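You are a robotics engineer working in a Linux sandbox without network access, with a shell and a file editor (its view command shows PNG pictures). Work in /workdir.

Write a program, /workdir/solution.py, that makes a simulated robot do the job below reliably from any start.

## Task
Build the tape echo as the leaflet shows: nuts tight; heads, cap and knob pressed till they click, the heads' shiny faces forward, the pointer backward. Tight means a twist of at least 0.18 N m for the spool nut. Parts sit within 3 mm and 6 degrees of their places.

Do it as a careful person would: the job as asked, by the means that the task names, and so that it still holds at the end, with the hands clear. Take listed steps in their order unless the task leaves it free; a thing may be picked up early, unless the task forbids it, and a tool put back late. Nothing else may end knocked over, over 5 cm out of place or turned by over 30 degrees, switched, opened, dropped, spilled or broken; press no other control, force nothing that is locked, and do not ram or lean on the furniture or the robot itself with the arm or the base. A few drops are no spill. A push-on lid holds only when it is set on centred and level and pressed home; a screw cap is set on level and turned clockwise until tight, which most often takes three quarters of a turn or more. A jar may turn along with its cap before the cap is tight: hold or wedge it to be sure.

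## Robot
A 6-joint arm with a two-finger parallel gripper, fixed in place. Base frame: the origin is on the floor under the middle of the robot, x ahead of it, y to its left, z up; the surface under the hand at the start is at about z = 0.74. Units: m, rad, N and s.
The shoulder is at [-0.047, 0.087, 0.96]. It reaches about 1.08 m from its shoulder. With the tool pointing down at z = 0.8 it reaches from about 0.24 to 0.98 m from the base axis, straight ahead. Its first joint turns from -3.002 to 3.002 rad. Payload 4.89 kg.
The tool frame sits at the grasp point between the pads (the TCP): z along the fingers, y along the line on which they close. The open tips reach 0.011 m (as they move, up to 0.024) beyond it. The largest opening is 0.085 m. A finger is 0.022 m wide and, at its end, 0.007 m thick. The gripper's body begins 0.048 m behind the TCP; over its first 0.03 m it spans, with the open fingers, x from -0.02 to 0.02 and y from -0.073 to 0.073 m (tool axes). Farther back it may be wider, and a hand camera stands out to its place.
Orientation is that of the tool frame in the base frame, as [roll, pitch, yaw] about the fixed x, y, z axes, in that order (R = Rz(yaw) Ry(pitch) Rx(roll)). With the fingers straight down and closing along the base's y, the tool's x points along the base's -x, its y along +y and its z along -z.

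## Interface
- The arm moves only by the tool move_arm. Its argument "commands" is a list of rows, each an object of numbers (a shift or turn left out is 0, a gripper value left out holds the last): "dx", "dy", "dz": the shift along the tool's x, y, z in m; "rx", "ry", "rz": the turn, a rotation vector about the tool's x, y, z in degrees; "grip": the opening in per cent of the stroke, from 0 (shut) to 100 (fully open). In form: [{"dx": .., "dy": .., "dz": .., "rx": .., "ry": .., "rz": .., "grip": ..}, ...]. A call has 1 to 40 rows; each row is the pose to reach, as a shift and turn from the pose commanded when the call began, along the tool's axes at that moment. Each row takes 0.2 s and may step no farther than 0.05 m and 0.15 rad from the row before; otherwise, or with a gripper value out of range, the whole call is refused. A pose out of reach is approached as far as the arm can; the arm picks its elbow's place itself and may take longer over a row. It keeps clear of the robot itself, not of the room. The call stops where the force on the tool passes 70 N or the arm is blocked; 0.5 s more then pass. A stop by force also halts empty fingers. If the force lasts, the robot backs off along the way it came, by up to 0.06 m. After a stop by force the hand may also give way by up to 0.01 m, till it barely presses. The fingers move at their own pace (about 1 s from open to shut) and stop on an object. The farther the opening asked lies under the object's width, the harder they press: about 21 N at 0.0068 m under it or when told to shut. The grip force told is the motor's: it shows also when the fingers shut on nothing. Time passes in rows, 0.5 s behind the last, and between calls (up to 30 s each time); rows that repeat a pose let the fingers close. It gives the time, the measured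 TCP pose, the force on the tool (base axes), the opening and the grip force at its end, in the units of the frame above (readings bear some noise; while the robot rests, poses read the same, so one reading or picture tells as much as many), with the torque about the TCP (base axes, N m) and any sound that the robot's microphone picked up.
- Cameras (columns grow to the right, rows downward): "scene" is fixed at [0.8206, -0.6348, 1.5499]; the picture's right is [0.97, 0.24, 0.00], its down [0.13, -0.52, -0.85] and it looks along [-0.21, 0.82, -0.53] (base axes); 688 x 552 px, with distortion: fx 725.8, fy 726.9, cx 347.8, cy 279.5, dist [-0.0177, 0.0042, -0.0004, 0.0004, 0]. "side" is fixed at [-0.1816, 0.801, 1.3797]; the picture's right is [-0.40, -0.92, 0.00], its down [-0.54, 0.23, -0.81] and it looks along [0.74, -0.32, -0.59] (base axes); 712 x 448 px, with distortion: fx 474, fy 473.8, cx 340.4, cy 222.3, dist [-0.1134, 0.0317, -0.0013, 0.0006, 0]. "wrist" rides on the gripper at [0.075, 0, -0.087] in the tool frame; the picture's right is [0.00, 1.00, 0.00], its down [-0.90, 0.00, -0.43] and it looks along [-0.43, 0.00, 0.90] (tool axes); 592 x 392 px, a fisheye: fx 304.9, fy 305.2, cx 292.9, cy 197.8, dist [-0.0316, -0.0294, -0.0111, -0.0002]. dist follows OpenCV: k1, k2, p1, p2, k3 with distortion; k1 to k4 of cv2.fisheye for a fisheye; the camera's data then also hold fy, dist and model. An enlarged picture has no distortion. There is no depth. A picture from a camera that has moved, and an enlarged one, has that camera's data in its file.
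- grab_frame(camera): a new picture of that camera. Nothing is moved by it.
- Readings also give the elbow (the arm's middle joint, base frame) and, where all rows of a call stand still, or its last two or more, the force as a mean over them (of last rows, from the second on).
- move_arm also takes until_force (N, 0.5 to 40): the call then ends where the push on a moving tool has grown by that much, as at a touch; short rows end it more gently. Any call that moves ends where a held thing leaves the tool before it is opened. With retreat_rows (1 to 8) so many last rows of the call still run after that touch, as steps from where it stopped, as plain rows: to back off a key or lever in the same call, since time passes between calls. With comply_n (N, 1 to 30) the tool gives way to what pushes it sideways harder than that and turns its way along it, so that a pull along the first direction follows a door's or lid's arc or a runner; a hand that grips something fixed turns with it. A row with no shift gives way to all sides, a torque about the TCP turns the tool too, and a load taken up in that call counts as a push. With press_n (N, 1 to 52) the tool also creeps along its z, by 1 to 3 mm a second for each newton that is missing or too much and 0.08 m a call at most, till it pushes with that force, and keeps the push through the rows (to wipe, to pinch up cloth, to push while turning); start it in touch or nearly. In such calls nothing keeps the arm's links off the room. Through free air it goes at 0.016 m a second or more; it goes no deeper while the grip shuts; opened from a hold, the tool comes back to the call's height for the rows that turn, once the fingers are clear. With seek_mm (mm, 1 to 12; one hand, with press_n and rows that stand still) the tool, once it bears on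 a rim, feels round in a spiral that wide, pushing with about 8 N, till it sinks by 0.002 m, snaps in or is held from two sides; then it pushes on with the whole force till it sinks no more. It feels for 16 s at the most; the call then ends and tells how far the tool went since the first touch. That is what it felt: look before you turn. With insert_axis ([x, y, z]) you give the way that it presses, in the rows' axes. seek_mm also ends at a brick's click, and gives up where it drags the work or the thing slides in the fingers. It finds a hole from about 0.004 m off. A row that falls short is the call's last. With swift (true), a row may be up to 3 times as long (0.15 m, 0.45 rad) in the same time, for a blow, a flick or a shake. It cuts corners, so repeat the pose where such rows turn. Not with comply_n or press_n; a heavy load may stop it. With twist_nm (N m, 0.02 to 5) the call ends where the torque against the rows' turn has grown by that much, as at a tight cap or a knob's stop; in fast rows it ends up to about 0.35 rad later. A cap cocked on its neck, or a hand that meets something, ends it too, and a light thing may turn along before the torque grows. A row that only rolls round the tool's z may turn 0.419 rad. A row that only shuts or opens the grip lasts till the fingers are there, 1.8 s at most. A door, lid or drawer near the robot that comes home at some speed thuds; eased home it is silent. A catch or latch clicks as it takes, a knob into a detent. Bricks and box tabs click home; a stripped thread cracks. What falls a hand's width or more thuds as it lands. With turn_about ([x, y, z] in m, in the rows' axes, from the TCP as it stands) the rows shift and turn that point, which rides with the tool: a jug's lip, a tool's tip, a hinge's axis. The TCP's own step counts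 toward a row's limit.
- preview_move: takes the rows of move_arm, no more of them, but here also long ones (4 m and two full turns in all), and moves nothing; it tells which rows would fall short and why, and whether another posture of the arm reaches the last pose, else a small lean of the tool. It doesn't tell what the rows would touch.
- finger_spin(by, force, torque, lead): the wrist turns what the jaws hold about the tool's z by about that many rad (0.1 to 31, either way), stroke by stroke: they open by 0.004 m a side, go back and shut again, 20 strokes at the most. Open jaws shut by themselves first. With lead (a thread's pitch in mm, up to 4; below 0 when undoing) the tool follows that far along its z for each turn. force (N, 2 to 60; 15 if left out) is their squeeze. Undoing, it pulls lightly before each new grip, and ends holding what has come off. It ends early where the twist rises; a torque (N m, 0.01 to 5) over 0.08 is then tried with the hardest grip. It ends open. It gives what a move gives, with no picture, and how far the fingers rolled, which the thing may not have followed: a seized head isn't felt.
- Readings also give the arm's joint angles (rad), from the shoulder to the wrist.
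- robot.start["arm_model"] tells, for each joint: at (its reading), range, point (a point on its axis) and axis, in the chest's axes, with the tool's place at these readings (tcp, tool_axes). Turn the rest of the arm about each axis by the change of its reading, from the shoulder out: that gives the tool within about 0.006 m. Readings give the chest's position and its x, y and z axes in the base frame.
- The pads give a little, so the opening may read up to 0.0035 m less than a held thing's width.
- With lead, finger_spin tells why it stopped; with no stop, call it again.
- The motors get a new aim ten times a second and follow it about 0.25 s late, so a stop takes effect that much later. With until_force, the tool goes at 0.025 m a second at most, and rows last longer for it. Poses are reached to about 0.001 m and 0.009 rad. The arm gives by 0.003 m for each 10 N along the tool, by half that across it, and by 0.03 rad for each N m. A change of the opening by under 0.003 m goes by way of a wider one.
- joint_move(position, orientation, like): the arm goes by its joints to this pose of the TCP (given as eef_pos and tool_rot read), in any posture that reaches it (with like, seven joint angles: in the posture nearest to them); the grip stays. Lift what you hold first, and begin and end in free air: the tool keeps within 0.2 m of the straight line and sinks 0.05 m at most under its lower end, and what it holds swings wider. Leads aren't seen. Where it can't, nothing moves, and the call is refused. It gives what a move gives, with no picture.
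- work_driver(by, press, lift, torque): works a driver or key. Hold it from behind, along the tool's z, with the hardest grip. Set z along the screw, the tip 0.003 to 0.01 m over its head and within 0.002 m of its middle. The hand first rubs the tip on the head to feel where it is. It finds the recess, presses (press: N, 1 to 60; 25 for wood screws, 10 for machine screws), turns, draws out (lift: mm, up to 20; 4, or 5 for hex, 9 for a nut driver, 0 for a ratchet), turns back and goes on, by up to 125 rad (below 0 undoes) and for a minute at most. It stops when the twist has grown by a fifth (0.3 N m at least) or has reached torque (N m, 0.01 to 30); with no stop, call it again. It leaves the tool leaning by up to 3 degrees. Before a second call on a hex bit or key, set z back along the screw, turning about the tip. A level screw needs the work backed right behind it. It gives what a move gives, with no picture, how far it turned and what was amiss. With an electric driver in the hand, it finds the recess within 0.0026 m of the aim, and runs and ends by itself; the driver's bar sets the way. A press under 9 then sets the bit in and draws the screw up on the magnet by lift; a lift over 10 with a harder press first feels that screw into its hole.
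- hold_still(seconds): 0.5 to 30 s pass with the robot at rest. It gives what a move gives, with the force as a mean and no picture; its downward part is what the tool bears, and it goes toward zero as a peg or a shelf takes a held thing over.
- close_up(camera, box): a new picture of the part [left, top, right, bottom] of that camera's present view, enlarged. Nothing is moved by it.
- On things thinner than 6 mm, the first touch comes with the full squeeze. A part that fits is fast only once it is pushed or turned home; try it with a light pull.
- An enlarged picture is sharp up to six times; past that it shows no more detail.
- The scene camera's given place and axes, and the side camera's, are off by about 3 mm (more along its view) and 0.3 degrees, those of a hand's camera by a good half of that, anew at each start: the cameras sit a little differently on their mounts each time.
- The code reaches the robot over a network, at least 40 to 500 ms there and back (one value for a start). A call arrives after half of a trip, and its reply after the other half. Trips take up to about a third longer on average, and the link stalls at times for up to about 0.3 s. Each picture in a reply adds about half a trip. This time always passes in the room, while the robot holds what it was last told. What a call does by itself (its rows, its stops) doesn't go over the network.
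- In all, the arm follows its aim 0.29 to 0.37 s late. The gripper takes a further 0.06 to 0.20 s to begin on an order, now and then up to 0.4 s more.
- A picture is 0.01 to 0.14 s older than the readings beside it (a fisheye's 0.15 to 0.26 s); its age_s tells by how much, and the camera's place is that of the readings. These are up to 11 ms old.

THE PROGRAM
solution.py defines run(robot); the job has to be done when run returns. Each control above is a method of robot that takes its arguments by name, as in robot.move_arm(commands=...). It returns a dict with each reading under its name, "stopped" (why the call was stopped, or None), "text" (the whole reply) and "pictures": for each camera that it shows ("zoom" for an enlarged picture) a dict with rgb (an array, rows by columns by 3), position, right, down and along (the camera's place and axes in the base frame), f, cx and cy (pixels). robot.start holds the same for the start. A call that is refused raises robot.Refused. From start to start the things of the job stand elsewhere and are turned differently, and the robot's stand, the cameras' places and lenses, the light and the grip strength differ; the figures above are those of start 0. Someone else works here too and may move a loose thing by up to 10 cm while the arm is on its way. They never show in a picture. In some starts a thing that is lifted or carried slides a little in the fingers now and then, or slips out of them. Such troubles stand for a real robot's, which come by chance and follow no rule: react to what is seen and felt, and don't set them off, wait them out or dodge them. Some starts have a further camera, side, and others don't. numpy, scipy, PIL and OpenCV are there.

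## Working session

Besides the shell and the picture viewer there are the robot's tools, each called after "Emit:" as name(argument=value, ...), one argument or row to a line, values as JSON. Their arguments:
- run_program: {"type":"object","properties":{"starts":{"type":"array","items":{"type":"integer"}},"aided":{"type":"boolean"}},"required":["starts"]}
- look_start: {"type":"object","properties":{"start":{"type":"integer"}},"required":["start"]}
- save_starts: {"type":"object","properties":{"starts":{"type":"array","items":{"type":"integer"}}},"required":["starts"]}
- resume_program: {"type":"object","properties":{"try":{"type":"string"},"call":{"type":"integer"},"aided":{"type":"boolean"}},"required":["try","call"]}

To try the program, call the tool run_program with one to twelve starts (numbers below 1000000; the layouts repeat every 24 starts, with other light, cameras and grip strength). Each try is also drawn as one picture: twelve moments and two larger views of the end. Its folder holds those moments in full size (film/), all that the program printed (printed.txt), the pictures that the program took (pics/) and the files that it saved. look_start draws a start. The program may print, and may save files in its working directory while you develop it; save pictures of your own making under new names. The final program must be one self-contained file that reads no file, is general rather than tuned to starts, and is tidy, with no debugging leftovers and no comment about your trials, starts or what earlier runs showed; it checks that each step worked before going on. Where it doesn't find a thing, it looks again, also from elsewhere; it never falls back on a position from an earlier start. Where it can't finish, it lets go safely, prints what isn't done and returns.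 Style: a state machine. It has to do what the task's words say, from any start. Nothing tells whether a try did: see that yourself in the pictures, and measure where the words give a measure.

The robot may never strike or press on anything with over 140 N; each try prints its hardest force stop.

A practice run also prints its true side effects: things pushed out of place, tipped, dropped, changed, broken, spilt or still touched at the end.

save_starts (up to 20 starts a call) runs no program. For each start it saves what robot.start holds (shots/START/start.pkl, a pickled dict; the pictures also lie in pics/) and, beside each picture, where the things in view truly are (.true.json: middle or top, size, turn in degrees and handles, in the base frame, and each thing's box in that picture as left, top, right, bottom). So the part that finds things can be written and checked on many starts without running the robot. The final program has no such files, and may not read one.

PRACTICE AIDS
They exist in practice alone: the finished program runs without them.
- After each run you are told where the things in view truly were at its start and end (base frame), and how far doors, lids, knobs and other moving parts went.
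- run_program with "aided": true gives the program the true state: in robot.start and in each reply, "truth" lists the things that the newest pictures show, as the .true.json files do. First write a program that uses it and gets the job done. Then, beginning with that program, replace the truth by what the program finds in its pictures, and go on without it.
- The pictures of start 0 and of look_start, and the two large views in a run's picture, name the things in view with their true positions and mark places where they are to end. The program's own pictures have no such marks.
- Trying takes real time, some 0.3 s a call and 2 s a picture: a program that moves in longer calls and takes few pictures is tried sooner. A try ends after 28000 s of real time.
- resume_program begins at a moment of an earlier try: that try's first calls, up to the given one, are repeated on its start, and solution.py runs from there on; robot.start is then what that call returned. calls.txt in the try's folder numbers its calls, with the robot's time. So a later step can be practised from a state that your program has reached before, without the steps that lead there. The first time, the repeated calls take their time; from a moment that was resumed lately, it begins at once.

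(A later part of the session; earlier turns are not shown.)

```bash
cd /workdir; cat src/00_head.py src/10_shapes.py src/30_bench.py src/40_parts.py
```

```text
"""Builds the tape echo as its leaflet shows.

Everything is found with the cameras by fitting measured shapes to the edges in the pictures. A state
machine then takes each part through look, pick, (set upright,) place, fit and check.
Lengths are in metres, except in the shape tables, which are in millimetres.
"""
import collections
import enum
import functools
import itertools

import cv2
import numpy as np
from numpy.lib.stride_tricks import sliding_window_view
from scipy import ndimage, sparse
from scipy.spatial.transform import Rotation

MM = 0.001
DEG = np.pi / 180
UP = np.array([0.0, 0.0, 1.0])


# ---------------------------------------------------------------- geometry

def dot(a, b):
    return np.einsum("...i,...i->...", a, b)


def norm(v):
    return np.sqrt(dot(v, v))


def unit(v):
    return v / np.maximum(norm(v), 1e-12)[..., None]


def turn(vector):
    """Rotation matrix of a rotation vector (or of many)."""
    vector = np.asarray(vector, float)
    return Rotation.from_rotvec(vector.reshape(-1, 3)).as_matrix().reshape(vector.shape + (3,))


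def turn_of(matrix):
    return Rotation.from_matrix(matrix.reshape(-1, 3, 3)).as_rotvec().reshape(matrix.shape[:-1])


def spin(angle):
    return turn(np.asarray(angle, float)[..., None] * UP)


def swing(a, b):
    """The shortest rotation that takes direction a to direction b."""
    axis = np.cross(a, b) + [1e-12, 0, 0]
    return turn(unit(axis) * np.arctan2(norm(axis), dot(a, b))[..., None])


def wrap(angle):
    return (angle + np.pi) % (2 * np.pi) - np.pi


def heading(v):
    return np.arctan2(v[..., 1], v[..., 0])


class Pose:
    """A rigid placement: position p and rotation matrix R."""

    def __init__(self, p=(0, 0, 0), R=None):
        self.p = np.array(p, float)
        self.R = np.eye(3) if R is None else np.array(R, float)

    def __matmul__(self, other):
        return Pose(self.p + self.R @ other.p, self.R @ other.R)

    def __call__(self, points):
        return self.p + np.asarray(points, float) @ self.R.T

    def local(self, points):
        return (np.asarray(points, float) - self.p) @ self.R

    def inverse(self):
        return Pose(-self.p @ self.R, self.R.T)

    def moved(self, shift):
        return Pose(self.p + shift, self.R)

    def tilt(self):
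        return np.arccos(np.clip(self.R[2, 2], -1, 1))


# ---------------------------------------------------------------- shapes

class Shape:
    """A body made of upright cylinders and boxes, with further lines drawn on it (all in mm).

    cylinders: (radius, bottom, top[, x, y]); boxes: (lowest corner, highest corner); lines: chains of points.
    """

    def __init__(self, cylinders=(), boxes=(), lines=(), step=1.5, edged=True):
        self.cylinders = np.array([(*c, 0, 0)[:5] for c in cylinders], float).reshape(-1, 5) * MM
        self.boxes = np.array(boxes, float).reshape(-1, 2, 3) * MM
        self.step = step * MM
        circles = []
        segments = [np.array(pair, float) * MM for line in lines for pair in zip(line, line[1:])]
        if edged:
            circles = [(r, z, x, y) for r, z0, z1, x, y in self.cylinders for z in (z0, z1)]
            for box in self.boxes:
                corners = np.array(list(itertools.product(*box.T)))
                segments += [corners[[i, i | k]] for i in range(8) for k in (1, 2, 4) if not i & k]
        points, tangents = [np.zeros((0, 3))], [np.zeros((0, 3))]
        for r, z, x, y in circles:
            a = np.linspace(0, 2 * np.pi, max(12, int(2 * np.pi * r / self.step)), endpoint=False)
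            points.append(np.c_[x + r * np.cos(a), y + r * np.sin(a), 0 * a + z])
            tangents.append(np.c_[-np.sin(a), np.cos(a), 0 * a])
        for a, b in segments:
            t = self._shares(norm(b - a))
            points.append(a + t[:, None] * (b - a))
            tangents.append(np.tile(unit(b - a), (len(t), 1)))
        self.points, self.tangents = np.vstack(points), np.vstack(tangents)
        flanks = [(r, z0 + t * (z1 - z0), x, y, s) for r, z0, z1, x, y in self.cylinders if edged
                  for t in self._shares(z1 - z0) for s in (-1, 1)]
        self.flanks = np.array(flanks).reshape(-1, 5)
        corners = np.vstack([self.points, *self.boxes, *([(x - r, y - r, z0), (x + r, y + r, z1)]
                                                         for r, z0, z1, x, y in self.cylinders)])
        self.bounds = corners.min(0), corners.max(0)
        self.corners = np.array(list(itertools.product(*zip(*self.bounds))))
        self.middle = (self.bounds[0] + self.bounds[1]) / 2
        self.radius = norm((self.points if len(self.points) else corners) - self.middle).max()

    def _shares(self, length):
        n = max(1, int(round(length / self.step)))
        return (np.arange(n) + 0.5) / n

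    def blocks(self, points, eye, slack=0.15 * MM):
        """Tells which points the body hides from the eye (both in the body's frame)."""
        way = eye - points + 1e-12
        (px, py, pz), (wx, wy, wz) = (np.moveaxis(v, -1, 0).copy() for v in (points, way))
        hidden = np.zeros(wx.shape, bool)

        def between(low, high, start, run):
            t0, t1 = (low + slack - start) / run, (high - slack - start) / run
            return np.minimum(t0, t1), np.maximum(t0, t1)

        def crossed(*spans):
            enters, leaves = zip(*spans)
            return functools.reduce(np.maximum, enters, 0) < functools.reduce(np.minimum, leaves, 1)

        for r, z0, z1, x, y in self.cylinders:
            a, b = wx * wx + wy * wy, (px - x) * wx + (py - y) * wy
            root = np.sqrt(np.maximum(b * b - a * ((px - x) ** 2 + (py - y) ** 2 - (r - slack) ** 2), 0))
            hidden |= crossed(((-b - root) / a, (root - b) / a), between(z0, z1, pz, wz))
        for low, high in self.boxes:
            hidden |= crossed(*map(between, low, high, (px, py, pz), (wx, wy, wz)))
        return hidden

    def outline(self, eye):
        """Edge points, their directions and their visibility from eyes (..., 3) in the body's frame."""
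        eye = eye[..., None, :]
        r, z, x, y, side = self.flanks.T
        away = eye[..., :2] - np.c_[x, y]
        a = heading(away) + side * np.arccos(np.minimum(r / norm(away), 1))
        flank = np.stack([x + r * np.cos(a), y + r * np.sin(a), 0 * a + z], -1)
        points = np.concatenate([np.broadcast_to(self.points, eye.shape[:-2] + self.points.shape), flank], -2)
        tangents = np.vstack([self.tangents, np.tile(UP, (len(r), 1))])
        end_on = np.abs(dot(unit(eye - points), tangents)) > 0.95
        return points, tangents, ~self.blocks(points, eye) & ~end_on

    def distance(self, points):
        """Signed distance of points (in the body's frame) from the body."""
        px, py, pz = axes = np.moveaxis(points, -1, 0).copy()

        def beyond(value, low, high):
            return np.maximum(low - value, value - high)

        solids = [list(map(beyond, axes, low, high)) for low, high in self.boxes]
        solids += [[np.hypot(px - x, py - y) - r, beyond(pz, z0, z1)] for r, z0, z1, x, y in self.cylinders]
        return functools.reduce(np.minimum, (np.sqrt(sum(np.maximum(gap, 0) ** 2 for gap in gaps))
                                             + np.minimum(functools.reduce(np.maximum, gaps), 0) for gaps in solids))

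    def normals(self, points):
        probes = points[:, None] + 1e-5 * np.eye(3)
        return unit(self.distance(probes) - self.distance(points)[:, None])

    def skin(self):
        """Points spread over the body's surface."""
        axes = [np.arange(low - self.step / 3, high + self.step, self.step) for low, high in zip(*self.bounds)]
        points = np.stack(np.meshgrid(*axes), -1).reshape(-1, 3)
        points = points[np.abs(self.distance(points)) < self.step / 2]
        return points - self.normals(points) * self.distance(points)[:, None]


def rectangle(x, y, width, depth, z=0):
    return [(x + i * width / 2, y + k * depth / 2, z) for i, k in ((-1, -1), (1, -1), (1, 1), (-1, 1), (-1, -1))]


def circle(radius, z, x=0, y=0):
    return [(x + radius * np.cos(a), y + radius * np.sin(a), z) for a in np.linspace(0, 2 * np.pi, 17)]


# ---------------------------------------------------------------- the work place
# All in mm in the deck's frame: origin in the middle of its top plate, x to the right, y backward, z up.

TABLE_Z, BOARD_Z = -62, -50
PLATE_HEIGHT = 0.74 - TABLE_Z * MM
HEAD_X = (-48, -18, 12)
GUIDE_POSTS = ((-98, -64), (-112, -12), (112, -12))
CAPSTAN, PINCH_POST, SPINDLES, SHAFT = (66, -22), (66, -47), ((-78, 46), (78, 46)), (0, 50)

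DECK_MARKS = Shape(lines=[rectangle(0, 0, 264, 174)] + [rectangle(x, -50, 22, 26) for x in HEAD_X], step=3)
POSTS = Shape([(3, 0, 26, *at) for at in (*GUIDE_POSTS, CAPSTAN)] + [(3, 0, 31, *PINCH_POST), (3, 0, 12, *SHAFT)]
              + [(5.6, 0, 3.7, *at) for at in (*GUIDE_POSTS, CAPSTAN, PINCH_POST)]
              + [(17, 0, 5, *at) for at in SPINDLES] + [(4, 0, 32, *at) for at in SPINDLES]
              + [(3, 0, 13.5, x, -50) for x in (-71, 35)]
              + [(1.75, 0, 8.3, x, y) for x in HEAD_X for y in (-55, -45)], step=3)
BENCH = Shape(boxes=[((-135, -90, -120), (135, 90, 0)), ((-370, -105, -120), (370, 105, BOARD_Z)),
                     ((-600, -370, -120), (600, 225, TABLE_Z))], edged=False)
LEVELS = [Shape(boxes=[box / MM], edged=False) for box in BENCH.boxes]
ROOM = Shape([(25, TABLE_Z, 1200, x, 170) for x in (-590, 590)],
             [((-1500, 225, -100), (1500, 500, 1200)), ((-1200, -300, -100), (-610, 225, 1200))], edged=False)
LEAFLET = Shape(boxes=[((-212, 0, 0), (212, 120, 310))], edged=False)
LEAFLET_FOOT = Pose(np.array([0, 119, TABLE_Z]) * MM, turn([-12 * DEG, 0, 0]))


def find_deck(view):
    """The deck's pose by its row of red, yellow and green squares, or None."""
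    red, green, blue = np.moveaxis(view.tone, -1, 0)
    spots = []
    for mask in (red - green > 0.5, (green - blue > 0.5) & (np.abs(red - green - 0.15) < 0.25),
                 (green - red > 0.2) & (green - blue > 0.1)):
        _, _, stats, middles = cv2.connectedComponentsWithStats(mask.astype(np.uint8))
        spots.append(view.on_level(middles[1:][stats[1:, cv2.CC_STAT_AREA] > 10], PLATE_HEIGHT))
    best, deck = 0.3, None
    for left, right in itertools.product(spots[0], spots[2]):
        middle = (left + right) / 2
        if abs(norm(right - left) - 60 * MM) < 12 * MM and (norm(spots[1] - middle) < 10 * MM).any():
            R = spin(heading(right - left))
            pose = fit(DECK_MARKS, Pose(middle - R @ [HEAD_X[1] * MM, -50 * MM, 0], R), [view],
                       np.array([12, 10, 8, 6, 4, 3, 2, 2]) * MM, np.array([0, 0, 1, 1e3, 1e3, 0]))
            score, _ = support(DECK_MARKS, pose, [view], 1.2 * MM)
            if score > best:
                best, deck = score, Pose(pose.p, spin(heading(pose.R[:, 0])))
    return deck


def floor_under(deck, points):
    """The height of the table, the board or the deck's plate under points."""
    local = deck.local(points)
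    level = np.full(local.shape[:-1], TABLE_Z * MM)
    for low, high in BENCH.boxes[1::-1]:
        level[((local[..., :2] > low[:2]) & (local[..., :2] < high[:2])).all(-1)] = high[2]
    return deck.p[2] + level


def on_bench(deck, points, margin):
    """Tells which points lie over the table and clear of the leaflet."""
    x, y, _ = deck.local(points).T / MM
    free = LEAFLET.distance((deck @ LEAFLET_FOOT).local(points)) > margin
    return free & (np.abs(x) < 600) & (y > -365) & (y < 227)


# ---------------------------------------------------------------- the parts

# Colours as the lowest and the highest (lightness, redness, blueness); see View.colours.
RED = (-2.0, 0.4, -0.25), (0.5, 1.3, 0.25)
YELLOW = (-1.5, -0.02, -1.5), (0.5, 0.25, -0.5)
GREEN = (-2.0, -0.8, -0.55), (0.2, -0.33, -0.08)
BLUE = (-1.6, -0.6, 0.28), (0.5, -0.12, 0.7)
BRASS = (-1.9, -0.12, -0.8), (0.7, 0.28, -0.22)
WHITE = (-0.55, -0.08, -0.1), (0.8, 0.12, 0.2)
METAL = (-1.0, -0.08, -0.06), (0.8, 0.1, 0.2)
DARK_INK = (-2.5, -0.08, -0.7), (-0.8, 0.2, 0.25)
PALE_INK = (-1.0, -0.12, -0.15), (0.8, 0.2, 0.2)
BLACK = (-2.5, -0.08, -0.15), (-0.85, 0.15, 0.25)
MIRROR = (-1.3, -0.12, -0.15), (0.8, 0.15, 0.22)
ANY = (-9, -9, -9), (9, 9, 9)

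LETTER_E = [[(-4.5, -5.5), (4.4, -5.5), (4.4, -3.6), (-2.2, -3.6), (-2.2, -0.95), (3.7, -0.95), (3.7, 0.95),
             (-2.2, 0.95), (-2.2, 3.6), (4.4, 3.6), (4.4, 5.5), (-4.5, 5.5)]]
LETTER_P = [[(-4.65, -5.5), (-2.35, -5.5), (-2.35, -1.6), (1.6, -1.6), (3.7, -0.6), (4.6, 2), (3.7, 4.6),
             (1.6, 5.5), (-4.65, 5.5)], [(-2.35, 0.25), (1.2, 0.25), (2.3, 2), (1.2, 3.65), (-2.35, 3.65)]]
LETTER_R = [[(-4.5, -5.15), (-2.3, -5.15), (-2.3, -1.2), (0.2, -1.2), (2.4, -5.15), (4.9, -5.15), (2.3, -0.7),
             (4.2, 0.8), (4.2, 3.4), (1.8, 5.15), (-4.5, 5.15)],
            [(-2.3, 0.5), (1.1, 0.5), (2.1, 2), (1.1, 3.45), (-2.3, 3.45)]]
TURNED, FLIPPED = np.diag([-1.0, -1, 1]), np.diag([1.0, -1, -1])


def likeness(colours, span):
    """How well colours lie within a span (..., 2, 3), from 0 to 1."""
    excess = np.maximum(np.maximum(span[..., 0, :] - colours, colours - span[..., 1, :]), 0) / (0.3, 0.1, 0.12)
    return np.exp(-dot(excess, excess))


class Kind:
    """A sort of part: its shape (from the middle of its underside), its paint and its symmetry.

    `patches` are (colour, outline) on its flat faces, later ones over earlier ones. A `round_` kind looks
    the same at any turn about its axis; `same` is a half turn that leaves it as it was, and `twin` one
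    that changes only its paint.
    """

    def __init__(self, name, colour, cylinders=(), boxes=(), patches=(), lines=(), round_=True, same=None,
                 twin=None, step=1.5):
        self.name, self.round, self.twin = name, round_, twin
        self.same = np.array([np.eye(3)] + ([] if same is None else [same]))
        self.shape = Shape(cylinders, boxes, [outline for _, outline in patches] + list(lines), step)
        self.palette = list(dict.fromkeys([colour] + [paint for paint, _ in patches]))
        skin = self.shape.skin()
        self.hull = np.vstack([skin, self.shape.points])
        marks = [Shape(lines=[outline], step=0.5).points for _, outline in patches]
        marks = [np.stack(np.meshgrid(*(np.arange(low, high + 1e-6, 0.6 * step * MM) for low, high
                                        in zip(mark.min(0), mark.max(0)))), -1).reshape(-1, 3) for mark in marks]
        skin = np.vstack([skin[norm(skin[:, None] - self.shape.points).min(1) > 0.9 * step * MM], *marks])
        paint, keep = np.zeros(len(skin), int), np.ones(len(skin), bool)
        for patch, outline in patches:
            outline = np.array(outline)
            axis = np.ptp(outline, axis=0).argmin()
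            flat = np.delete(outline, axis, 1).astype(np.float32)
            for i in np.flatnonzero(np.abs(skin[:, axis] / MM - outline[0, axis]) < 1):
                depth = cv2.pointPolygonTest(flat, tuple(np.delete(skin[i], axis) / MM), True)
                paint[i] = self.palette.index(patch) if depth > 0 else paint[i]
                keep[i] &= abs(depth) > 0.5 and (depth < 0 or patch is not ANY)
        self.skin, self.paint = skin[keep], paint[keep]
        self.normals, self.palette = self.shape.normals(self.skin), np.array(self.palette)
        turns = spin(np.arange(0, 360, 10) * DEG)
        size = np.ptp(self.shape.bounds, axis=0)
        sides = swing(np.vstack([np.eye(3), -np.eye(3)])[np.tile(size < 3 * size.min(), 2)], UP)
        self.rests = self._distinct(turns @ sides[:, None])
        tilts = turn(np.array([0, 18, 34])[:, None, None] * DEG * turns[::3, :, 0])
        self.leanings = self._distinct(tilts[:, :, None] @ turns[::1 if same is not None else 2])

    def _distinct(self, rotations):
        kept = rotations.reshape(-1, 3, 3)[:1]
        for R in rotations.reshape(-1, 3, 3):
            if self.angle(kept, R).min() > 4 * DEG:
                kept = np.concatenate([kept, [R]])
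        return kept

    def slant(self, a, b):
        """The least angle between the axes in two ways of standing (of `a` there may be many)."""
        return np.arccos(np.clip(dot((a[..., None, :, :] @ self.same)[..., 2], b[:, 2]).max(-1), -1, 1))

    def angle(self, a, b):
        """The least angle between two ways of standing (of `a` there may be many)."""
        cosine = ((a[..., None, :, :] @ self.same * b).sum((-1, -2)).max(-1) - 1) / 2
        return self.slant(a, b) if self.round else np.arccos(np.clip(cosine, -1, 1))

    def leans(self, R):
        """Tells whether a way of standing is none of those on level ground."""
        rolls = len(self.shape.cylinders) and abs(R[2, 2]) < np.sin(3 * DEG)
        return np.abs(R[2]).max() < np.cos(3 * DEG) and not rolls

    def faces(self, eye, stride=1):
        """Tells which points of the skin face the eyes (..., 3) in the part's frame."""
        eye, skin = eye[..., None, :], self.skin[::stride]
        return (dot(unit(eye - skin), self.normals[::stride]) > 0.3) & ~self.shape.blocks(skin, eye)


def bore(radius, height):
    return [(ANY, circle(radius, 0)), (ANY, circle(radius, height))]


def head(name, colour, ink, letter):
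    plate = [(x, -11.3, z) for x, z, _ in rectangle(0, 15.25, 12, 8.5)]
    strokes = [(paint, [(x, y, 21) for x, y in line + line[:1]]) for paint, line in zip((ink, colour), letter)]
    return Kind(name, colour, boxes=[((-8.95, -11, 0), (8.95, 11, 20.5))], round_=False, twin=Pose(R=TURNED),
                patches=[(MIRROR, plate), *strokes, *((ANY, circle(2.1, 0, 0, y)) for y in (-5, 5))],
                lines=[rectangle(0, 0, 17.9, 22, 9.8)])


def spool(name, colour, core):
    return Kind(name, colour, [(29, 0, 1.8), (core, 1.8, 11.2), (29, 11.2, 13)], patches=bore(4.4, 13),
                same=FLIPPED, step=2.5)


ERASE = head("erase head", RED, PALE_INK, LETTER_E)
RECORD = head("record head", YELLOW, DARK_INK, LETTER_R)
PLAY = head("play head", GREEN, PALE_INK, LETTER_P)
COVER = Kind("head cover", BLACK, round_=False, same=TURNED, step=3,
             boxes=[((-45.5, -17, 20), (45.5, 17, 28))]
             + [((x, -17, 0), (x + 2, 17, 20)) for x in (-45.5, 43.5)]
             + [((x, -10, 0), (x + 15, 10, 3.3)) for x in (-60.5, 45.5)],
             patches=[(MIRROR, rectangle(0, 0, 74, 6, 28.2))]
             + [(ANY, circle(3.75, z, x)) for x in (-53, 53) for z in (0, 3.3)])
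ROLLER = Kind("guide roller", WHITE, [(11, 0, 3), (9, 3, 14), (11, 14, 17)], patches=bore(3.4, 17), same=FLIPPED)
SLEEVE = Kind("capstan sleeve", BRASS, [(8, 0, 18)], patches=bore(3.4, 18), same=FLIPPED)
PINCH = Kind("pinch roller", BLACK, [(15.5, 0, 16)], same=FLIPPED,
             patches=[(METAL, circle(7, z)) for z in (0, 16)] + bore(3.4, 16))
CAP = Kind("roller cap", MIRROR, [(9, 0, 11.6)], patches=[(ANY, circle(3.3, 0))])
FULL_SPOOL, EMPTY_SPOOL = spool("full spool", RED, 25), spool("empty spool", BLUE, 10)
NUT = Kind("spool nut", METAL, [(7, 0, 3), (13, 3, 12)], patches=bore(3.3, 12))
KNOB = Kind("speed knob", BLACK, [(14, 0, 3), (11.8, 3, 17.5)], round_=False,
            patches=[(WHITE, rectangle(0, 6.65, 1.8, 11.7, 18)), (ANY, circle(3.3, 0))])


class Seat:
    """Where a part belongs, in mm in the deck's frame; at the height `entry` it meets the top of its post."""

    def __init__(self, kind, place, height, entry, clicks=False, screws=False):
        self.kind, self.clicks, self.screws = kind, clicks, screws
        self.place, self.entry = Pose(np.array([*place, height]) * MM), (entry - height) * MM
        self.name = f"{kind.name} at {place[0]}, {place[1]} mm on the deck"
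        self.turns = (spin(np.arange(0, 360 if kind.round else 1, 10) * DEG)[:, None] @ kind.same).reshape(-1, 3, 3)


# The leaflet's steps, in their order.
SEATS = [*(Seat(kind, (x, -50), 0, 8.3, clicks=True) for kind, x in zip((ERASE, RECORD, PLAY), HEAD_X)),
         Seat(COVER, (-18, -50), 0, 13.5),
         *(Seat(ROLLER, place, 3.7, 26) for place in GUIDE_POSTS),
         Seat(SLEEVE, CAPSTAN, 3.7, 26),
         Seat(PINCH, PINCH_POST, 3.7, 31),
         Seat(CAP, PINCH_POST, 22.5, 31, clicks=True),
         *(Seat(kind, place, 5, 32) for kind, place in zip((FULL_SPOOL, EMPTY_SPOOL), SPINDLES)),
         *(Seat(NUT, place, 18.5, 32, screws=True) for place in SPINDLES),
         Seat(KNOB, SHAFT, 3.7, 12, clicks=True)]
```

```bash
cd /workdir; cat src/50_arm.py src/60_world.py; cat dev/hooks.py dev/exp.py
```

```text
# ---------------------------------------------------------------- the arm and its hand

FULL_OPENING = 0.085
CAMERA = Pose([0.075, 0, -0.087], turn([0, -25.43 * DEG, 0]) @ spin(90 * DEG))
GIVE = np.array([0.15, 0.15, 0.3]) * MM

# The hand as balls (x, y, z, radius) in mm: the body from the TCP, a finger from its pad's face and tip.
BODY_BALLS = [(0, 0, -85, 40), (0, -35, -85, 22), (0, 35, -85, 22), (0, 0, -125, 45), (0, 0, -165, 45),
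              (0, 0, -205, 50), (85, 0, -98, 25), (58, 0, -115, 16),
              *((-46, y, z, 20) for y in (-8, 8) for z in (-88, -110))]
FINGER_BALLS = [*((x, y, z, 1) for x in (-10, -3.5, 3.5, 10) for y in (1, 6.5) for z in (-1, -8)),
                *((x, 1, z, 1) for x in (-10, 10) for z in (-16, -26, -36)),
                *((x, 9, z, 6) for x in (-3, 3) for z in (-10, -19, -28)),
                *((x, y, z, 11) for x in (-8, 8) for y, z in ((11, -44), (21, -52)))]


def tip_depth(gap):
    """How far the finger tips reach beyond the TCP at an opening."""
    return np.sqrt(0.0572 ** 2 - (gap / 2 - 0.0055) ** 2) - 0.0332


def hand_balls(gap, padding=0.0):
    """The hand's balls in the tool's frame; `padding` makes the fingers wider and thicker, not longer."""
    finger = np.array(FINGER_BALLS, float) * MM
    finger[:, 0] += padding * np.sign(finger[:, 0])
    finger[:, 1] += padding * (finger[:, 1] > 2 * MM)
    finger += [0, gap / 2, tip_depth(gap), 0]
    knuckle = np.array([0, gap / 2 + 0.025, tip_depth(gap) - 0.051, 0.012])
    lever = np.array([0, 0.061, -0.063 - 0.28 * gap, 0.014])
    finger = np.vstack([finger, [knuckle + share * (lever - knuckle) for share in (0.35, 0.7, 1)]])
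    return np.vstack([finger, finger * (1, -1, 1, 1), np.array(BODY_BALLS) * MM + [0, 0, 0, padding]])


def finger_shape(gap):
    """What the fingers hide from the hand's camera."""
    y, z = gap / 2 / MM, tip_depth(gap) / MM
    blocks = [(11.6, -0.2, 16, -40, 0.8), (21, -3, 45, -90, -35)]
    return Shape(boxes=[((-x, min(s * (y + a), s * (y + b)), z + c), (x, max(s * (y + a), s * (y + b)), z + d))
                        for x, a, b, c, d in blocks for s in (-1, 1)], edged=False)


def attitude(yaw, pitch):
    """Tool axes with the camera towards `yaw` and the fingers pitched away from the camera's side."""
    yaw, pitch = np.broadcast_arrays(yaw, pitch)
    return spin(yaw) @ turn(pitch[..., None] * [0, 1.0, 0]) @ np.diag([1.0, -1, -1])


def straight(start, end, step=0.04):
    """Poses on the straight way to the end, the end included."""
    twist = turn_of(start.R.T @ end.R)
    count = int(max(norm(end.p - start.p) / step, norm(twist) / 0.14)) + 1
    return [Pose(start.p + (end.p - start.p) * t, start.R @ turn(twist * t))
            for t in np.arange(1, count + 1) / count]


class Kinematics:
    """Closed-form kinematics of the arm (elbow up), with lengths taken from the robot's own model."""

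    def __init__(self, start):
        model = start["arm_model"]
        chest = Pose(start["chest position"], np.transpose(start["chest axes"]))
        points, axes = chest(model["point"]), np.array(model["axis"]) @ chest.R.T
        self.base = points[0]
        self.upper = norm(np.cross(points[3] - points[1], axes[1]))
        self.fore = norm(np.cross(points[4] - points[3], axes[1]))
        self.offset = (points[5] - points[0]) @ axes[1]
        self.wrist = abs((points[6] - points[5]) @ axes[5])
        self.hand = (chest(model["tcp"]) - points[5]) @ axes[6]
        self.limits = np.array(model["range"])[[0, 1, 3, 4, 5, 6]]

    def solve(self, p, R):
        """Joint angles (..., 6) for tool poses; NaN where a pose is out of reach."""
        x, z = R[..., 0], R[..., 2]
        w = p - self.hand * z - self.base
        with np.errstate(invalid="ignore", divide="ignore"):
            pan = heading(w) - np.arcsin(self.offset / norm(w[..., :2]))
            out = np.stack([np.cos(pan), np.sin(pan), 0 * pan], -1)
            lean = np.arctan2(dot(z, out), -z[..., 2])
            a = dot(w, out) - self.wrist * np.cos(lean)
            b = w[..., 2] - self.wrist * np.sin(lean)
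            elbow = np.arccos((a * a + b * b - self.upper ** 2 - self.fore ** 2) / (2 * self.upper * self.fore))
            lift = np.arctan2(a, b) - np.arctan2(self.fore * np.sin(elbow), self.upper + self.fore * np.cos(elbow))
            back = -(out * np.cos(lean)[..., None] + UP * np.sin(lean)[..., None])
            sway = np.arccos(dot(z, np.cross(UP, out)))
            roll = np.arctan2(dot(np.cross(back, x), z), dot(back, x))
        return np.stack([pan, lift, elbow, lift + elbow + lean, sway, roll], -1)

    def allows(self, q, bend=0.16):
        """Tells which joint angles keep off the joints' ends, the stretched elbow and the folded wrist."""
        return (((q > self.limits[:, 0] + 0.06) & (q < self.limits[:, 1] - 0.06)).all(-1) & (q[..., 2] > bend)
                & (q[..., 2] < 2.5) & (q[..., 3] < 3.0) & (np.abs(q[..., 4] - np.pi / 2) < 1.1))

    def chain(self, q):
        """Tool position, tool axes and points along the forearm and wrist for joint angles (..., 6)."""
        pan, lift, elbow, pitch, sway, roll = (q[..., i, None] for i in range(6))
        out = np.concatenate([np.cos(pan), np.sin(pan), 0 * pan], -1)
        side = np.cross(UP, out)
        lean = pitch - lift - elbow
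        back = -(out * np.cos(lean) + UP * np.sin(lean))
        z = (out * np.sin(lean) - UP * np.cos(lean)) * np.sin(sway) + side * np.cos(sway)
        x = back * np.cos(roll) + np.cross(z, back) * np.sin(roll)
        forearm = self.fore * (out * np.sin(lift + elbow) + UP * np.cos(lift + elbow))
        first = self.base + self.upper * (out * np.sin(lift) + UP * np.cos(lift)) + forearm
        second = first + self.offset * side
        last = second - self.wrist * back
        links = [first - share * forearm for share in (0, 0.25, 0.5)] + [(first + second) / 2, second, last]
        return last + self.hand * z, np.stack([x, np.cross(z, x), z], -1), np.stack(links, -2)

    def sweep(self, start, end):
        """Poses on the way by the joints to the end, the end included."""
        a, b = self.solve(start.p, start.R), self.solve(end.p, end.R)
        p, R, _ = self.chain(np.linspace(a, b, 201))
        effort = np.maximum(norm(np.diff(p, axis=0)) / 0.045, norm(turn_of(R[1:] @ R[:-1].swapaxes(1, 2))) / 0.14)
        effort = np.r_[0, np.cumsum(effort + 1e-9)]
        shares = np.interp(np.linspace(0, effort[-1], int(effort[-1]) + 2), effort, np.linspace(0, 1, 201))
        p, R, _ = self.chain(a + shares[1:, None] * (b - a))
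        return [Pose(*pose) for pose in zip(p, R)]


class Arm:
    """The robot's controls, with moves given as tool poses in the base frame."""

    def __init__(self, robot):
        self.robot = robot
        self.kinematics = Kinematics(robot.start)
        self.lens = robot.start["pictures"]["wrist"]
        self.heard = ""
        self._read(robot.start)
        self.aim, self.opening = self.pose, FULL_OPENING

    def _read(self, reply):
        self.pose = Pose(reply["eef_pos"], Rotation.from_euler("xyz", reply["tool_rot"]).as_matrix())
        self.force = np.array(reply.get("mean force", reply["ft_force"]), float)
        self.torque = np.array(reply["torque"], float)
        self.gap, self.squeeze, self.stopped = reply["finger_gap"], reply["gripper_force"], reply["stopped"]
        self.heard += str(reply.get("heard") or "")

    def joints(self):
        return self.kinematics.solve(self.aim.p, self.aim.R)

    def follow(self, poses, opening=None, rest=0, **options):
        """Runs through the poses, rests for some rows and tells whether nothing stopped the tool.

        The fingers narrow before the way and widen after it.
        """
        old = self.opening
        new = old if opening is None else float(np.clip(opening, 0, FULL_OPENING))
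        steps = [(self.aim, new)] * (new < old) + [(pose, min(old, new)) for pose in poses]
        steps += [([self.aim, *poses][-1], new)] * max(rest, new > old)
        for first in range(0, len(steps), 40):
            rows = []
            for pose, gap in steps[first:first + 40]:
                step = self.aim.inverse() @ pose
                values = np.round([*step.p, *turn_of(step.R) / DEG, gap / FULL_OPENING * 100], 6)
                rows.append(dict(zip(("dx", "dy", "dz", "rx", "ry", "rz", "grip"), map(float, values))))
            self._read(self.robot.move_arm(commands=rows, **options))
            self.opening = gap
            self._track(pose, "press_n" in options)
            if self.stopped:
                return False
        return True

    def _track(self, aim, crept=False):
        """Keeps `aim`, the pose that the next rows start from, in step with what the robot did."""
        loaded = norm(self.force) > 3
        commanded = self.pose.p - loaded * self.pose.R @ (GIVE * (self.force @ self.pose.R))
        turned = norm(turn_of(aim.R.T @ self.pose.R)) > (0.05 if loaded else 0.012)
        shifted = self.stopped or crept or norm(commanded - aim.p) > 3 * MM
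        self.aim = Pose(commanded if shifted else aim.p, self.pose.R if turned else aim.R)

    def move(self, goal, step=0.04, **options):
        return self.follow(straight(self.aim, goal, step), **options)

    def grip(self, opening):
        self.follow([], opening)

    def roll(self, angle, step=0.41, **options):
        """Turns the tool about its own axis and tells whether nothing stopped it."""
        count = int(abs(angle) / step) + 1
        rows = [{"rz": float(angle / DEG * (i + 1) / count)} for i in range(count)]
        self._read(self.robot.move_arm(commands=rows, **options))
        self._track(self.aim @ Pose(R=spin(angle)))
        return not self.stopped

    def press(self, force, **options):
        """Pushes with a force, then takes the load off again."""
        self.follow([], rest=8, press_n=force, **options)
        self.relax()

    def relax(self):
        if norm(self.force) > 3:
            self.move(Pose(self.pose.p, self.aim.R))

    def settle(self, goal, slack):
        """Corrects the tool's place until it lies within the slack (for each base axis) of the goal."""
        for _ in range(3):
            miss = goal.p - self.pose.p
            if (np.abs(miss) <= slack).all():
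                break
            self.aim = Pose(goal.p - 0.8 * miss, self.aim.R)
            self.move(goal)

    def close_up(self, point, radius):
        """An enlarged picture from the hand's camera of what lies within a radius of a point."""
        middle = (self.pose @ CAMERA).local(point)
        rim = middle + radius * np.array([(1, 0, 0), (0, 1, 0), (-1, 0, 0), (0, -1, 0)]) @ swing(UP, unit(middle)).T
        angle = np.arctan2(norm(rim[:, :2]), rim[:, 2])
        angle *= np.polyval([*self.lens["dist"][::-1], 1], angle ** 2)
        pixels = (self.lens["cx"], self.lens["cy"]) + self.lens["f"] * angle[:, None] * unit(rim[:, :2])
        size = np.array(self.lens["rgb"].shape[1::-1]) - 1
        low = np.clip(pixels.min(0), 0, size - 40)
        box = [int(value) for value in (*low, *np.clip(pixels.max(0), low + 40, size))]
        return self.robot.close_up(camera="wrist", box=box)["pictures"]["zoom"]


# ---------------------------------------------------------------- room to move

FAR = 0.03
SIGHT = turn([0, -9 * DEG, 0]) @ UP


class World:
    """The deck's place and the things on the bench; finds ways for the arm that touch none of them."""

    def __init__(self, kinematics, deck):
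        self.kinematics = kinematics
        self.deck = deck
        self.loose, self.fitted = [], []

    def at(self, x, y, z):
        """A point given in mm in the deck's frame."""
        return self.deck(np.array([x, y, z]) * MM)

    def fixtures(self):
        return [(BENCH, self.deck), (POSTS, self.deck), (LEAFLET, self.deck @ LEAFLET_FOOT), (ROOM, self.deck)]

    def bodies(self, without=None):
        return self.fixtures() + [(part.kind.shape, part.pose) for part in self.loose + self.fitted
                                  if part is not without]

    def room(self, centres, radii, without=None):
        """The least gap between balls (..., balls, 3) and the things around, up to FAR."""
        points, radii = centres.reshape(-1, 3), np.broadcast_to(radii, centres.shape[:-1]).ravel()
        lows, highs = points.T - radii - FAR, points.T + radii + FAR
        gaps = np.full(len(points), FAR)
        for shape, pose in self.bodies(without):
            corners = pose(shape.corners)
            low, high = corners.min(0), corners.max(0)
            near = np.flatnonzero((lows[2] < high[2]) & (lows[0] < high[0]) & (highs[0] > low[0])
                                  & (lows[1] < high[1]) & (highs[1] > low[1]))
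            if len(near):
                gaps[near] = np.minimum(gaps[near], shape.distance(pose.local(points[near])) - radii[near])
        return gaps.reshape(centres.shape[:-1]).min(-1)

    def clearance(self, p, R, balls, without=None):
        """The room left by the arm and the hand's balls at many tool poses; -1 where out of reach."""
        q = self.kinematics.solve(p, R)
        reached = self.kinematics.allows(q)
        result = np.full(len(p), -1.0)
        centres = p[reached, None] + balls[:, :3] @ R[reached].swapaxes(1, 2)
        result[reached] = np.minimum(self.room(centres, balls[:, 3], without),
                                     self.room(self.kinematics.chain(q[reached])[2], 0.07))
        return result

    def raised(self, pose, height, inward):
        """The pose lifted to a height over the plate and drawn towards the robot until it is in reach."""
        home = unit((self.kinematics.base - pose.p) * (1, 1, 0))
        up = UP * max(0.0, self.deck.p[2] + height - pose.p[2])
        for pull in np.arange(inward, 0.4, 0.015):
            if self.kinematics.allows(self.kinematics.solve(pose.p + up + pull * home, pose.R), 0.22):
                return pose.moved(up + pull * home)
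        return pose

    def route(self, start, goal, balls, without=None):
        """Poses that lead clear of everything from the start to the goal, or None."""
        for height, inward in ((-1, 0), (0.07, 0), (0.1, 0), (0.14, 0), (0.14, 0.06), (0.2, 0.12), (0.25, 0.25)):
            first, second = self.raised(start, height, inward), self.raised(goal, height, inward)
            if not np.isfinite([self.kinematics.solve(end.p, end.R) for end in (first, second)]).all():
                continue
            way = self.kinematics.sweep(first, second)
            if norm(first.p - start.p) > MM:
                way = straight(start, first, 0.03) + [first] + way
            if norm(second.p - goal.p) > MM:
                way = way + [second] + straight(second, goal, 0.03)
            fine = [start] + [pose for a, b in zip([start] + way, way) for pose in straight(a, b, 0.012)]
            p, R = np.array([pose.p for pose in fine]), np.array([pose.R for pose in fine])
            room = self.clearance(p, R, balls, without)
            wanted = np.minimum(room[0] + 0.25 * norm(p - p[0]), room[-1] + 0.25 * norm(p - p[-1]))
            if room[-1] > 0 and (room >= np.minimum(wanted, 0.014) - MM).all():
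                return way
        return None

    def viewpoints(self, point, distance, side, q, balls):
        """Tool poses from which the hand's camera sees a point from about that side, the best first."""
        pitches = np.array([-23, -9, 5, 18, 32, 45]) * DEG
        R = attitude(np.arange(0, 360, 15)[:, None] * DEG, pitches).reshape(-1, 3, 3)
        eyes = point - distance * R @ SIGHT
        p = eyes - R @ CAMERA.p
        good = self.clearance(p, R, balls) > 0.02
        for shape, pose in self.fixtures()[::2]:
            good &= ~shape.blocks(pose.local(point + 0 * eyes + 0.01 * UP), pose.local(eyes))
        cost = 5 * norm(unit(eyes - point) - unit(side)) + 0.4 * np.abs(self.kinematics.solve(p, R) - q).max(-1)
        return [Pose(p[i], R[i]) for i in np.argsort(cost) if good[i]]


# ======== practice-only logging
import pickle, time, traceback
class Log:
    f=None; pk=None; job=None; truth={}; t0=time.time(); n=0; state=''; t=0
def say(*a):
    if Log.f is None: Log.f=open('log.txt','w')
    print(*a,file=Log.f,flush=True)
def keep(**d):
    if Log.pk is None: Log.pk=open('log.pkl','wb')
    pickle.dump(d,Log.pk); Log.pk.flush()
def PP(p): return None if p is None else (p.p,p.R)
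def mm(v,n=1): return np.round(np.asarray(v)*1000,n).tolist()
def show(part):
    w=Log.job.world; m=part.middle(); s='%s sc %.2f w %.3f at %s tilt %.1f yaw %.1f'%(part.kind.name,part.score,part.weight,mm(w.deck.local(m)),part.pose.tilt()/DEG,heading(w.deck.R.T@part.pose.R[:,0])/DEG)
    T=[t for t in Log.truth if t['name']==part.kind.name]
    if T:
        t=min(T,key=lambda t:norm(m-t['centre'])); s+=' | err %s true tilt %s yaw %.0f'%(mm(m-t['centre']),t['tilt'],wrap(t['yaw']*DEG-heading(w.deck.R[:,0]))/DEG)
    return s
class Spy:
    def __init__(s,robot): s.r=robot; s.start=robot.start; s.Refused=robot.Refused
    def __getattr__(s,name):
        def call(**kw):
            try: r=getattr(s.r,name)(**kw)
            except s.Refused as e: say('    REFUSED',name,e); print('REFUSED',Log.state,str(e)[:200]); raise
            if r.get('truth'): Log.truth=r['truth']
            if 'eef_pos' in r:
                Log.t=r['t']; w=Log.job.world; p=np.array(r['eef_pos']); o={k:(len(v) if k=='commands' else np.round(v,2).tolist()) for k,v in kw.items()}
                extra=[l[:110] for l in r['text'].split('\n') if not l.startswith(('joint','elbow','chest','truth','tool_rot','eef','ft_f','torque','finger_gap','gripper','t:','mean force'))]
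                say('    %.1f'%r['t'],name[:5],*['%s=%s'%(k[:5],v) for k,v in o.items()],'->',mm(w.deck.local(p) if w else p),'F',r.get('mean force',r['ft_force']),'Tz',r['torque'][2],'gap %.1f'%(r['finger_gap']*1000),'g',r['gripper_force'],'q6 %.2f'%r['joint angles'][6],' | '.join(extra))
            elif 'zoom' in r['pictures']: Log.pic=r['pictures']['zoom']
            return r
        return call
def _wrap(owner,name,after):
    f=owner[name] if isinstance(owner,dict) else getattr(owner,name)
    def g(*a,**k):
        r=f(*a,**k); after(r,*a,**k); return r
    owner.__setitem__(name,g) if isinstance(owner,dict) else setattr(owner,name,g)
def _pic(view,job,point,radius,*a,**k):
    Log.n+=1; view.n=Log.n; w=job.world
    keep(what='pic',n=Log.n,state=Log.state,t=Log.t,pic=dict(Log.pic,rgb=cv2.imencode('.jpg',Log.pic['rgb'],[cv2.IMWRITE_JPEG_QUALITY,97])[1]),tool=PP(job.arm.pose),gap=job.arm.gap,mount=PP(job.mount),white=job.white,deck=PP(w.deck),point=point,truth=Log.truth,
         hold=PP(job.hold),part=job.part and (job.part.kind.name,PP(job.part.pose)),seat=job.seat and SEATS.index(job.seat),loose=[(p.kind.name,PP(p.pose)) for p in w.loose],fitted=[(p.kind.name,PP(p.pose)) for p in w.fitted])
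    say('    picture',Log.n)
def _res(tag,part):
    say('  ',tag,show(part)); keep(what='fit',n=Log.n,tag=tag,kind=part.kind.name,pose=PP(part.pose),score=part.score)
_wrap(Job,'picture',_pic)
_wrap(globals(),'find_parts',lambda r,*a,**k:[_res('found',p) for p in r])
_wrap(globals(),'on_post',lambda r,*a,**k:_res('on_post',r))
def _hand(r,kind,tool,hold,view):
    _res('in_hand',r); h=tool.inverse()@r.pose; say('     change',mm(h(kind.shape.middle)-hold(kind.shape.middle)),(turn_of(h.R@hold.R.T)/DEG).round(1).tolist())
_wrap(globals(),'in_hand',_hand)
def _rec(r,kinds,*a):
    if Log.state.startswith('INSPECT') and a[-1]==0.8: [_res('recognise',p) for p in r[:2]]
_wrap(globals(),'recognise',_rec)
_wrap(globals(),'refit',lambda r,*a:[_res('fresh',p) for p in r[:1] if Log.state.startswith('PICK')])
_wrap(globals(),'calibrate',lambda r,*a:say('   calibrated',r[0].p.round(4),heading(r[0].R[:,0])/DEG,mm(r[1].p),mm(turn_of(r[1].R)),[round(support(DECK_MARKS,r[0],[v],.8*MM)[0],2) for v in a[3]]))
def _grasps(f):
    def g(world,part,*a,**k):
        for x in f(world,part,*a,**k):
            say('   grasp direct',x.direct,'tool tilt %.0f'%(np.arccos(min(1,-x.tool.R[2,2]))/DEG),'tip',mm(x.hold.inverse()(UP*tip_depth(x.width))),'width',mm(x.width),'open',mm(x.opening),'goal',mm(world.deck.local(x.tool.p))); yield x
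    return g
grasps=_grasps(grasps)
def run(robot):
    job=Log.job=Job(Spy(robot)); trace=[]
    for st in State:
        if st is not State.END:
            def wrapped(f=getattr(job,st.name.lower()),st=st):
                Log.state='%s %s'%(st.name,job.seat.kind.name if job.seat else ''); say(Log.state,'[real %.0f s, robot %.0f s]'%(time.time()-Log.t0,Log.t))
                if st is State.CHOOSE: trace.append('|')
                else: trace.append(st.name[:3].lower() if st.name in 'INSPECT PICK CARRY INSERT CHECK'.split() else st.name)
                return f()
            setattr(job,st.name.lower(),wrapped)
    if 'prepare' in globals(): prepare(job,robot)
    try: job.run()
    except Exception: print(traceback.format_exc()[-900:]); say(traceback.format_exc())
    print(' '.join(trace).replace('ins pic car ins che','.').replace(' | ',' ')[-700:],'real %.0f s'%(time.time()-Log.t0))
def prepare(job,robot):
    if round(robot.start['eef_pos'][0],3) in EARLY: job.todo=SEATS[10:]+SEATS[:10]
    count=[0]
    def tighten(width):
        arm=job.arm; R=job.robot; count[0]+=1
        for i in range(3): arm._read(R.hold_still(seconds=0.5))
        arm.grip(width+8*MM); arm.roll(-1.5-arm.joints()[5]); arm.grip(0)
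        for i in range(6): arm.roll(0.04,0.021)
        arm.roll(0.5,0.05); arm.roll(0.3,0.05); arm.grip(width+8*MM)
        for tq in (0.25,) if count[0]==1 else (0.25,0.6):
            arm._read(R.finger_spin(by=1.0,force=20,torque=tq,lead=1.0)); arm.aim=arm.pose
        arm.opening=arm.gap; arm.grip(width+4*MM)
        return True
    job.tighten=tighten
EARLY= [0.203, 0.275]
```

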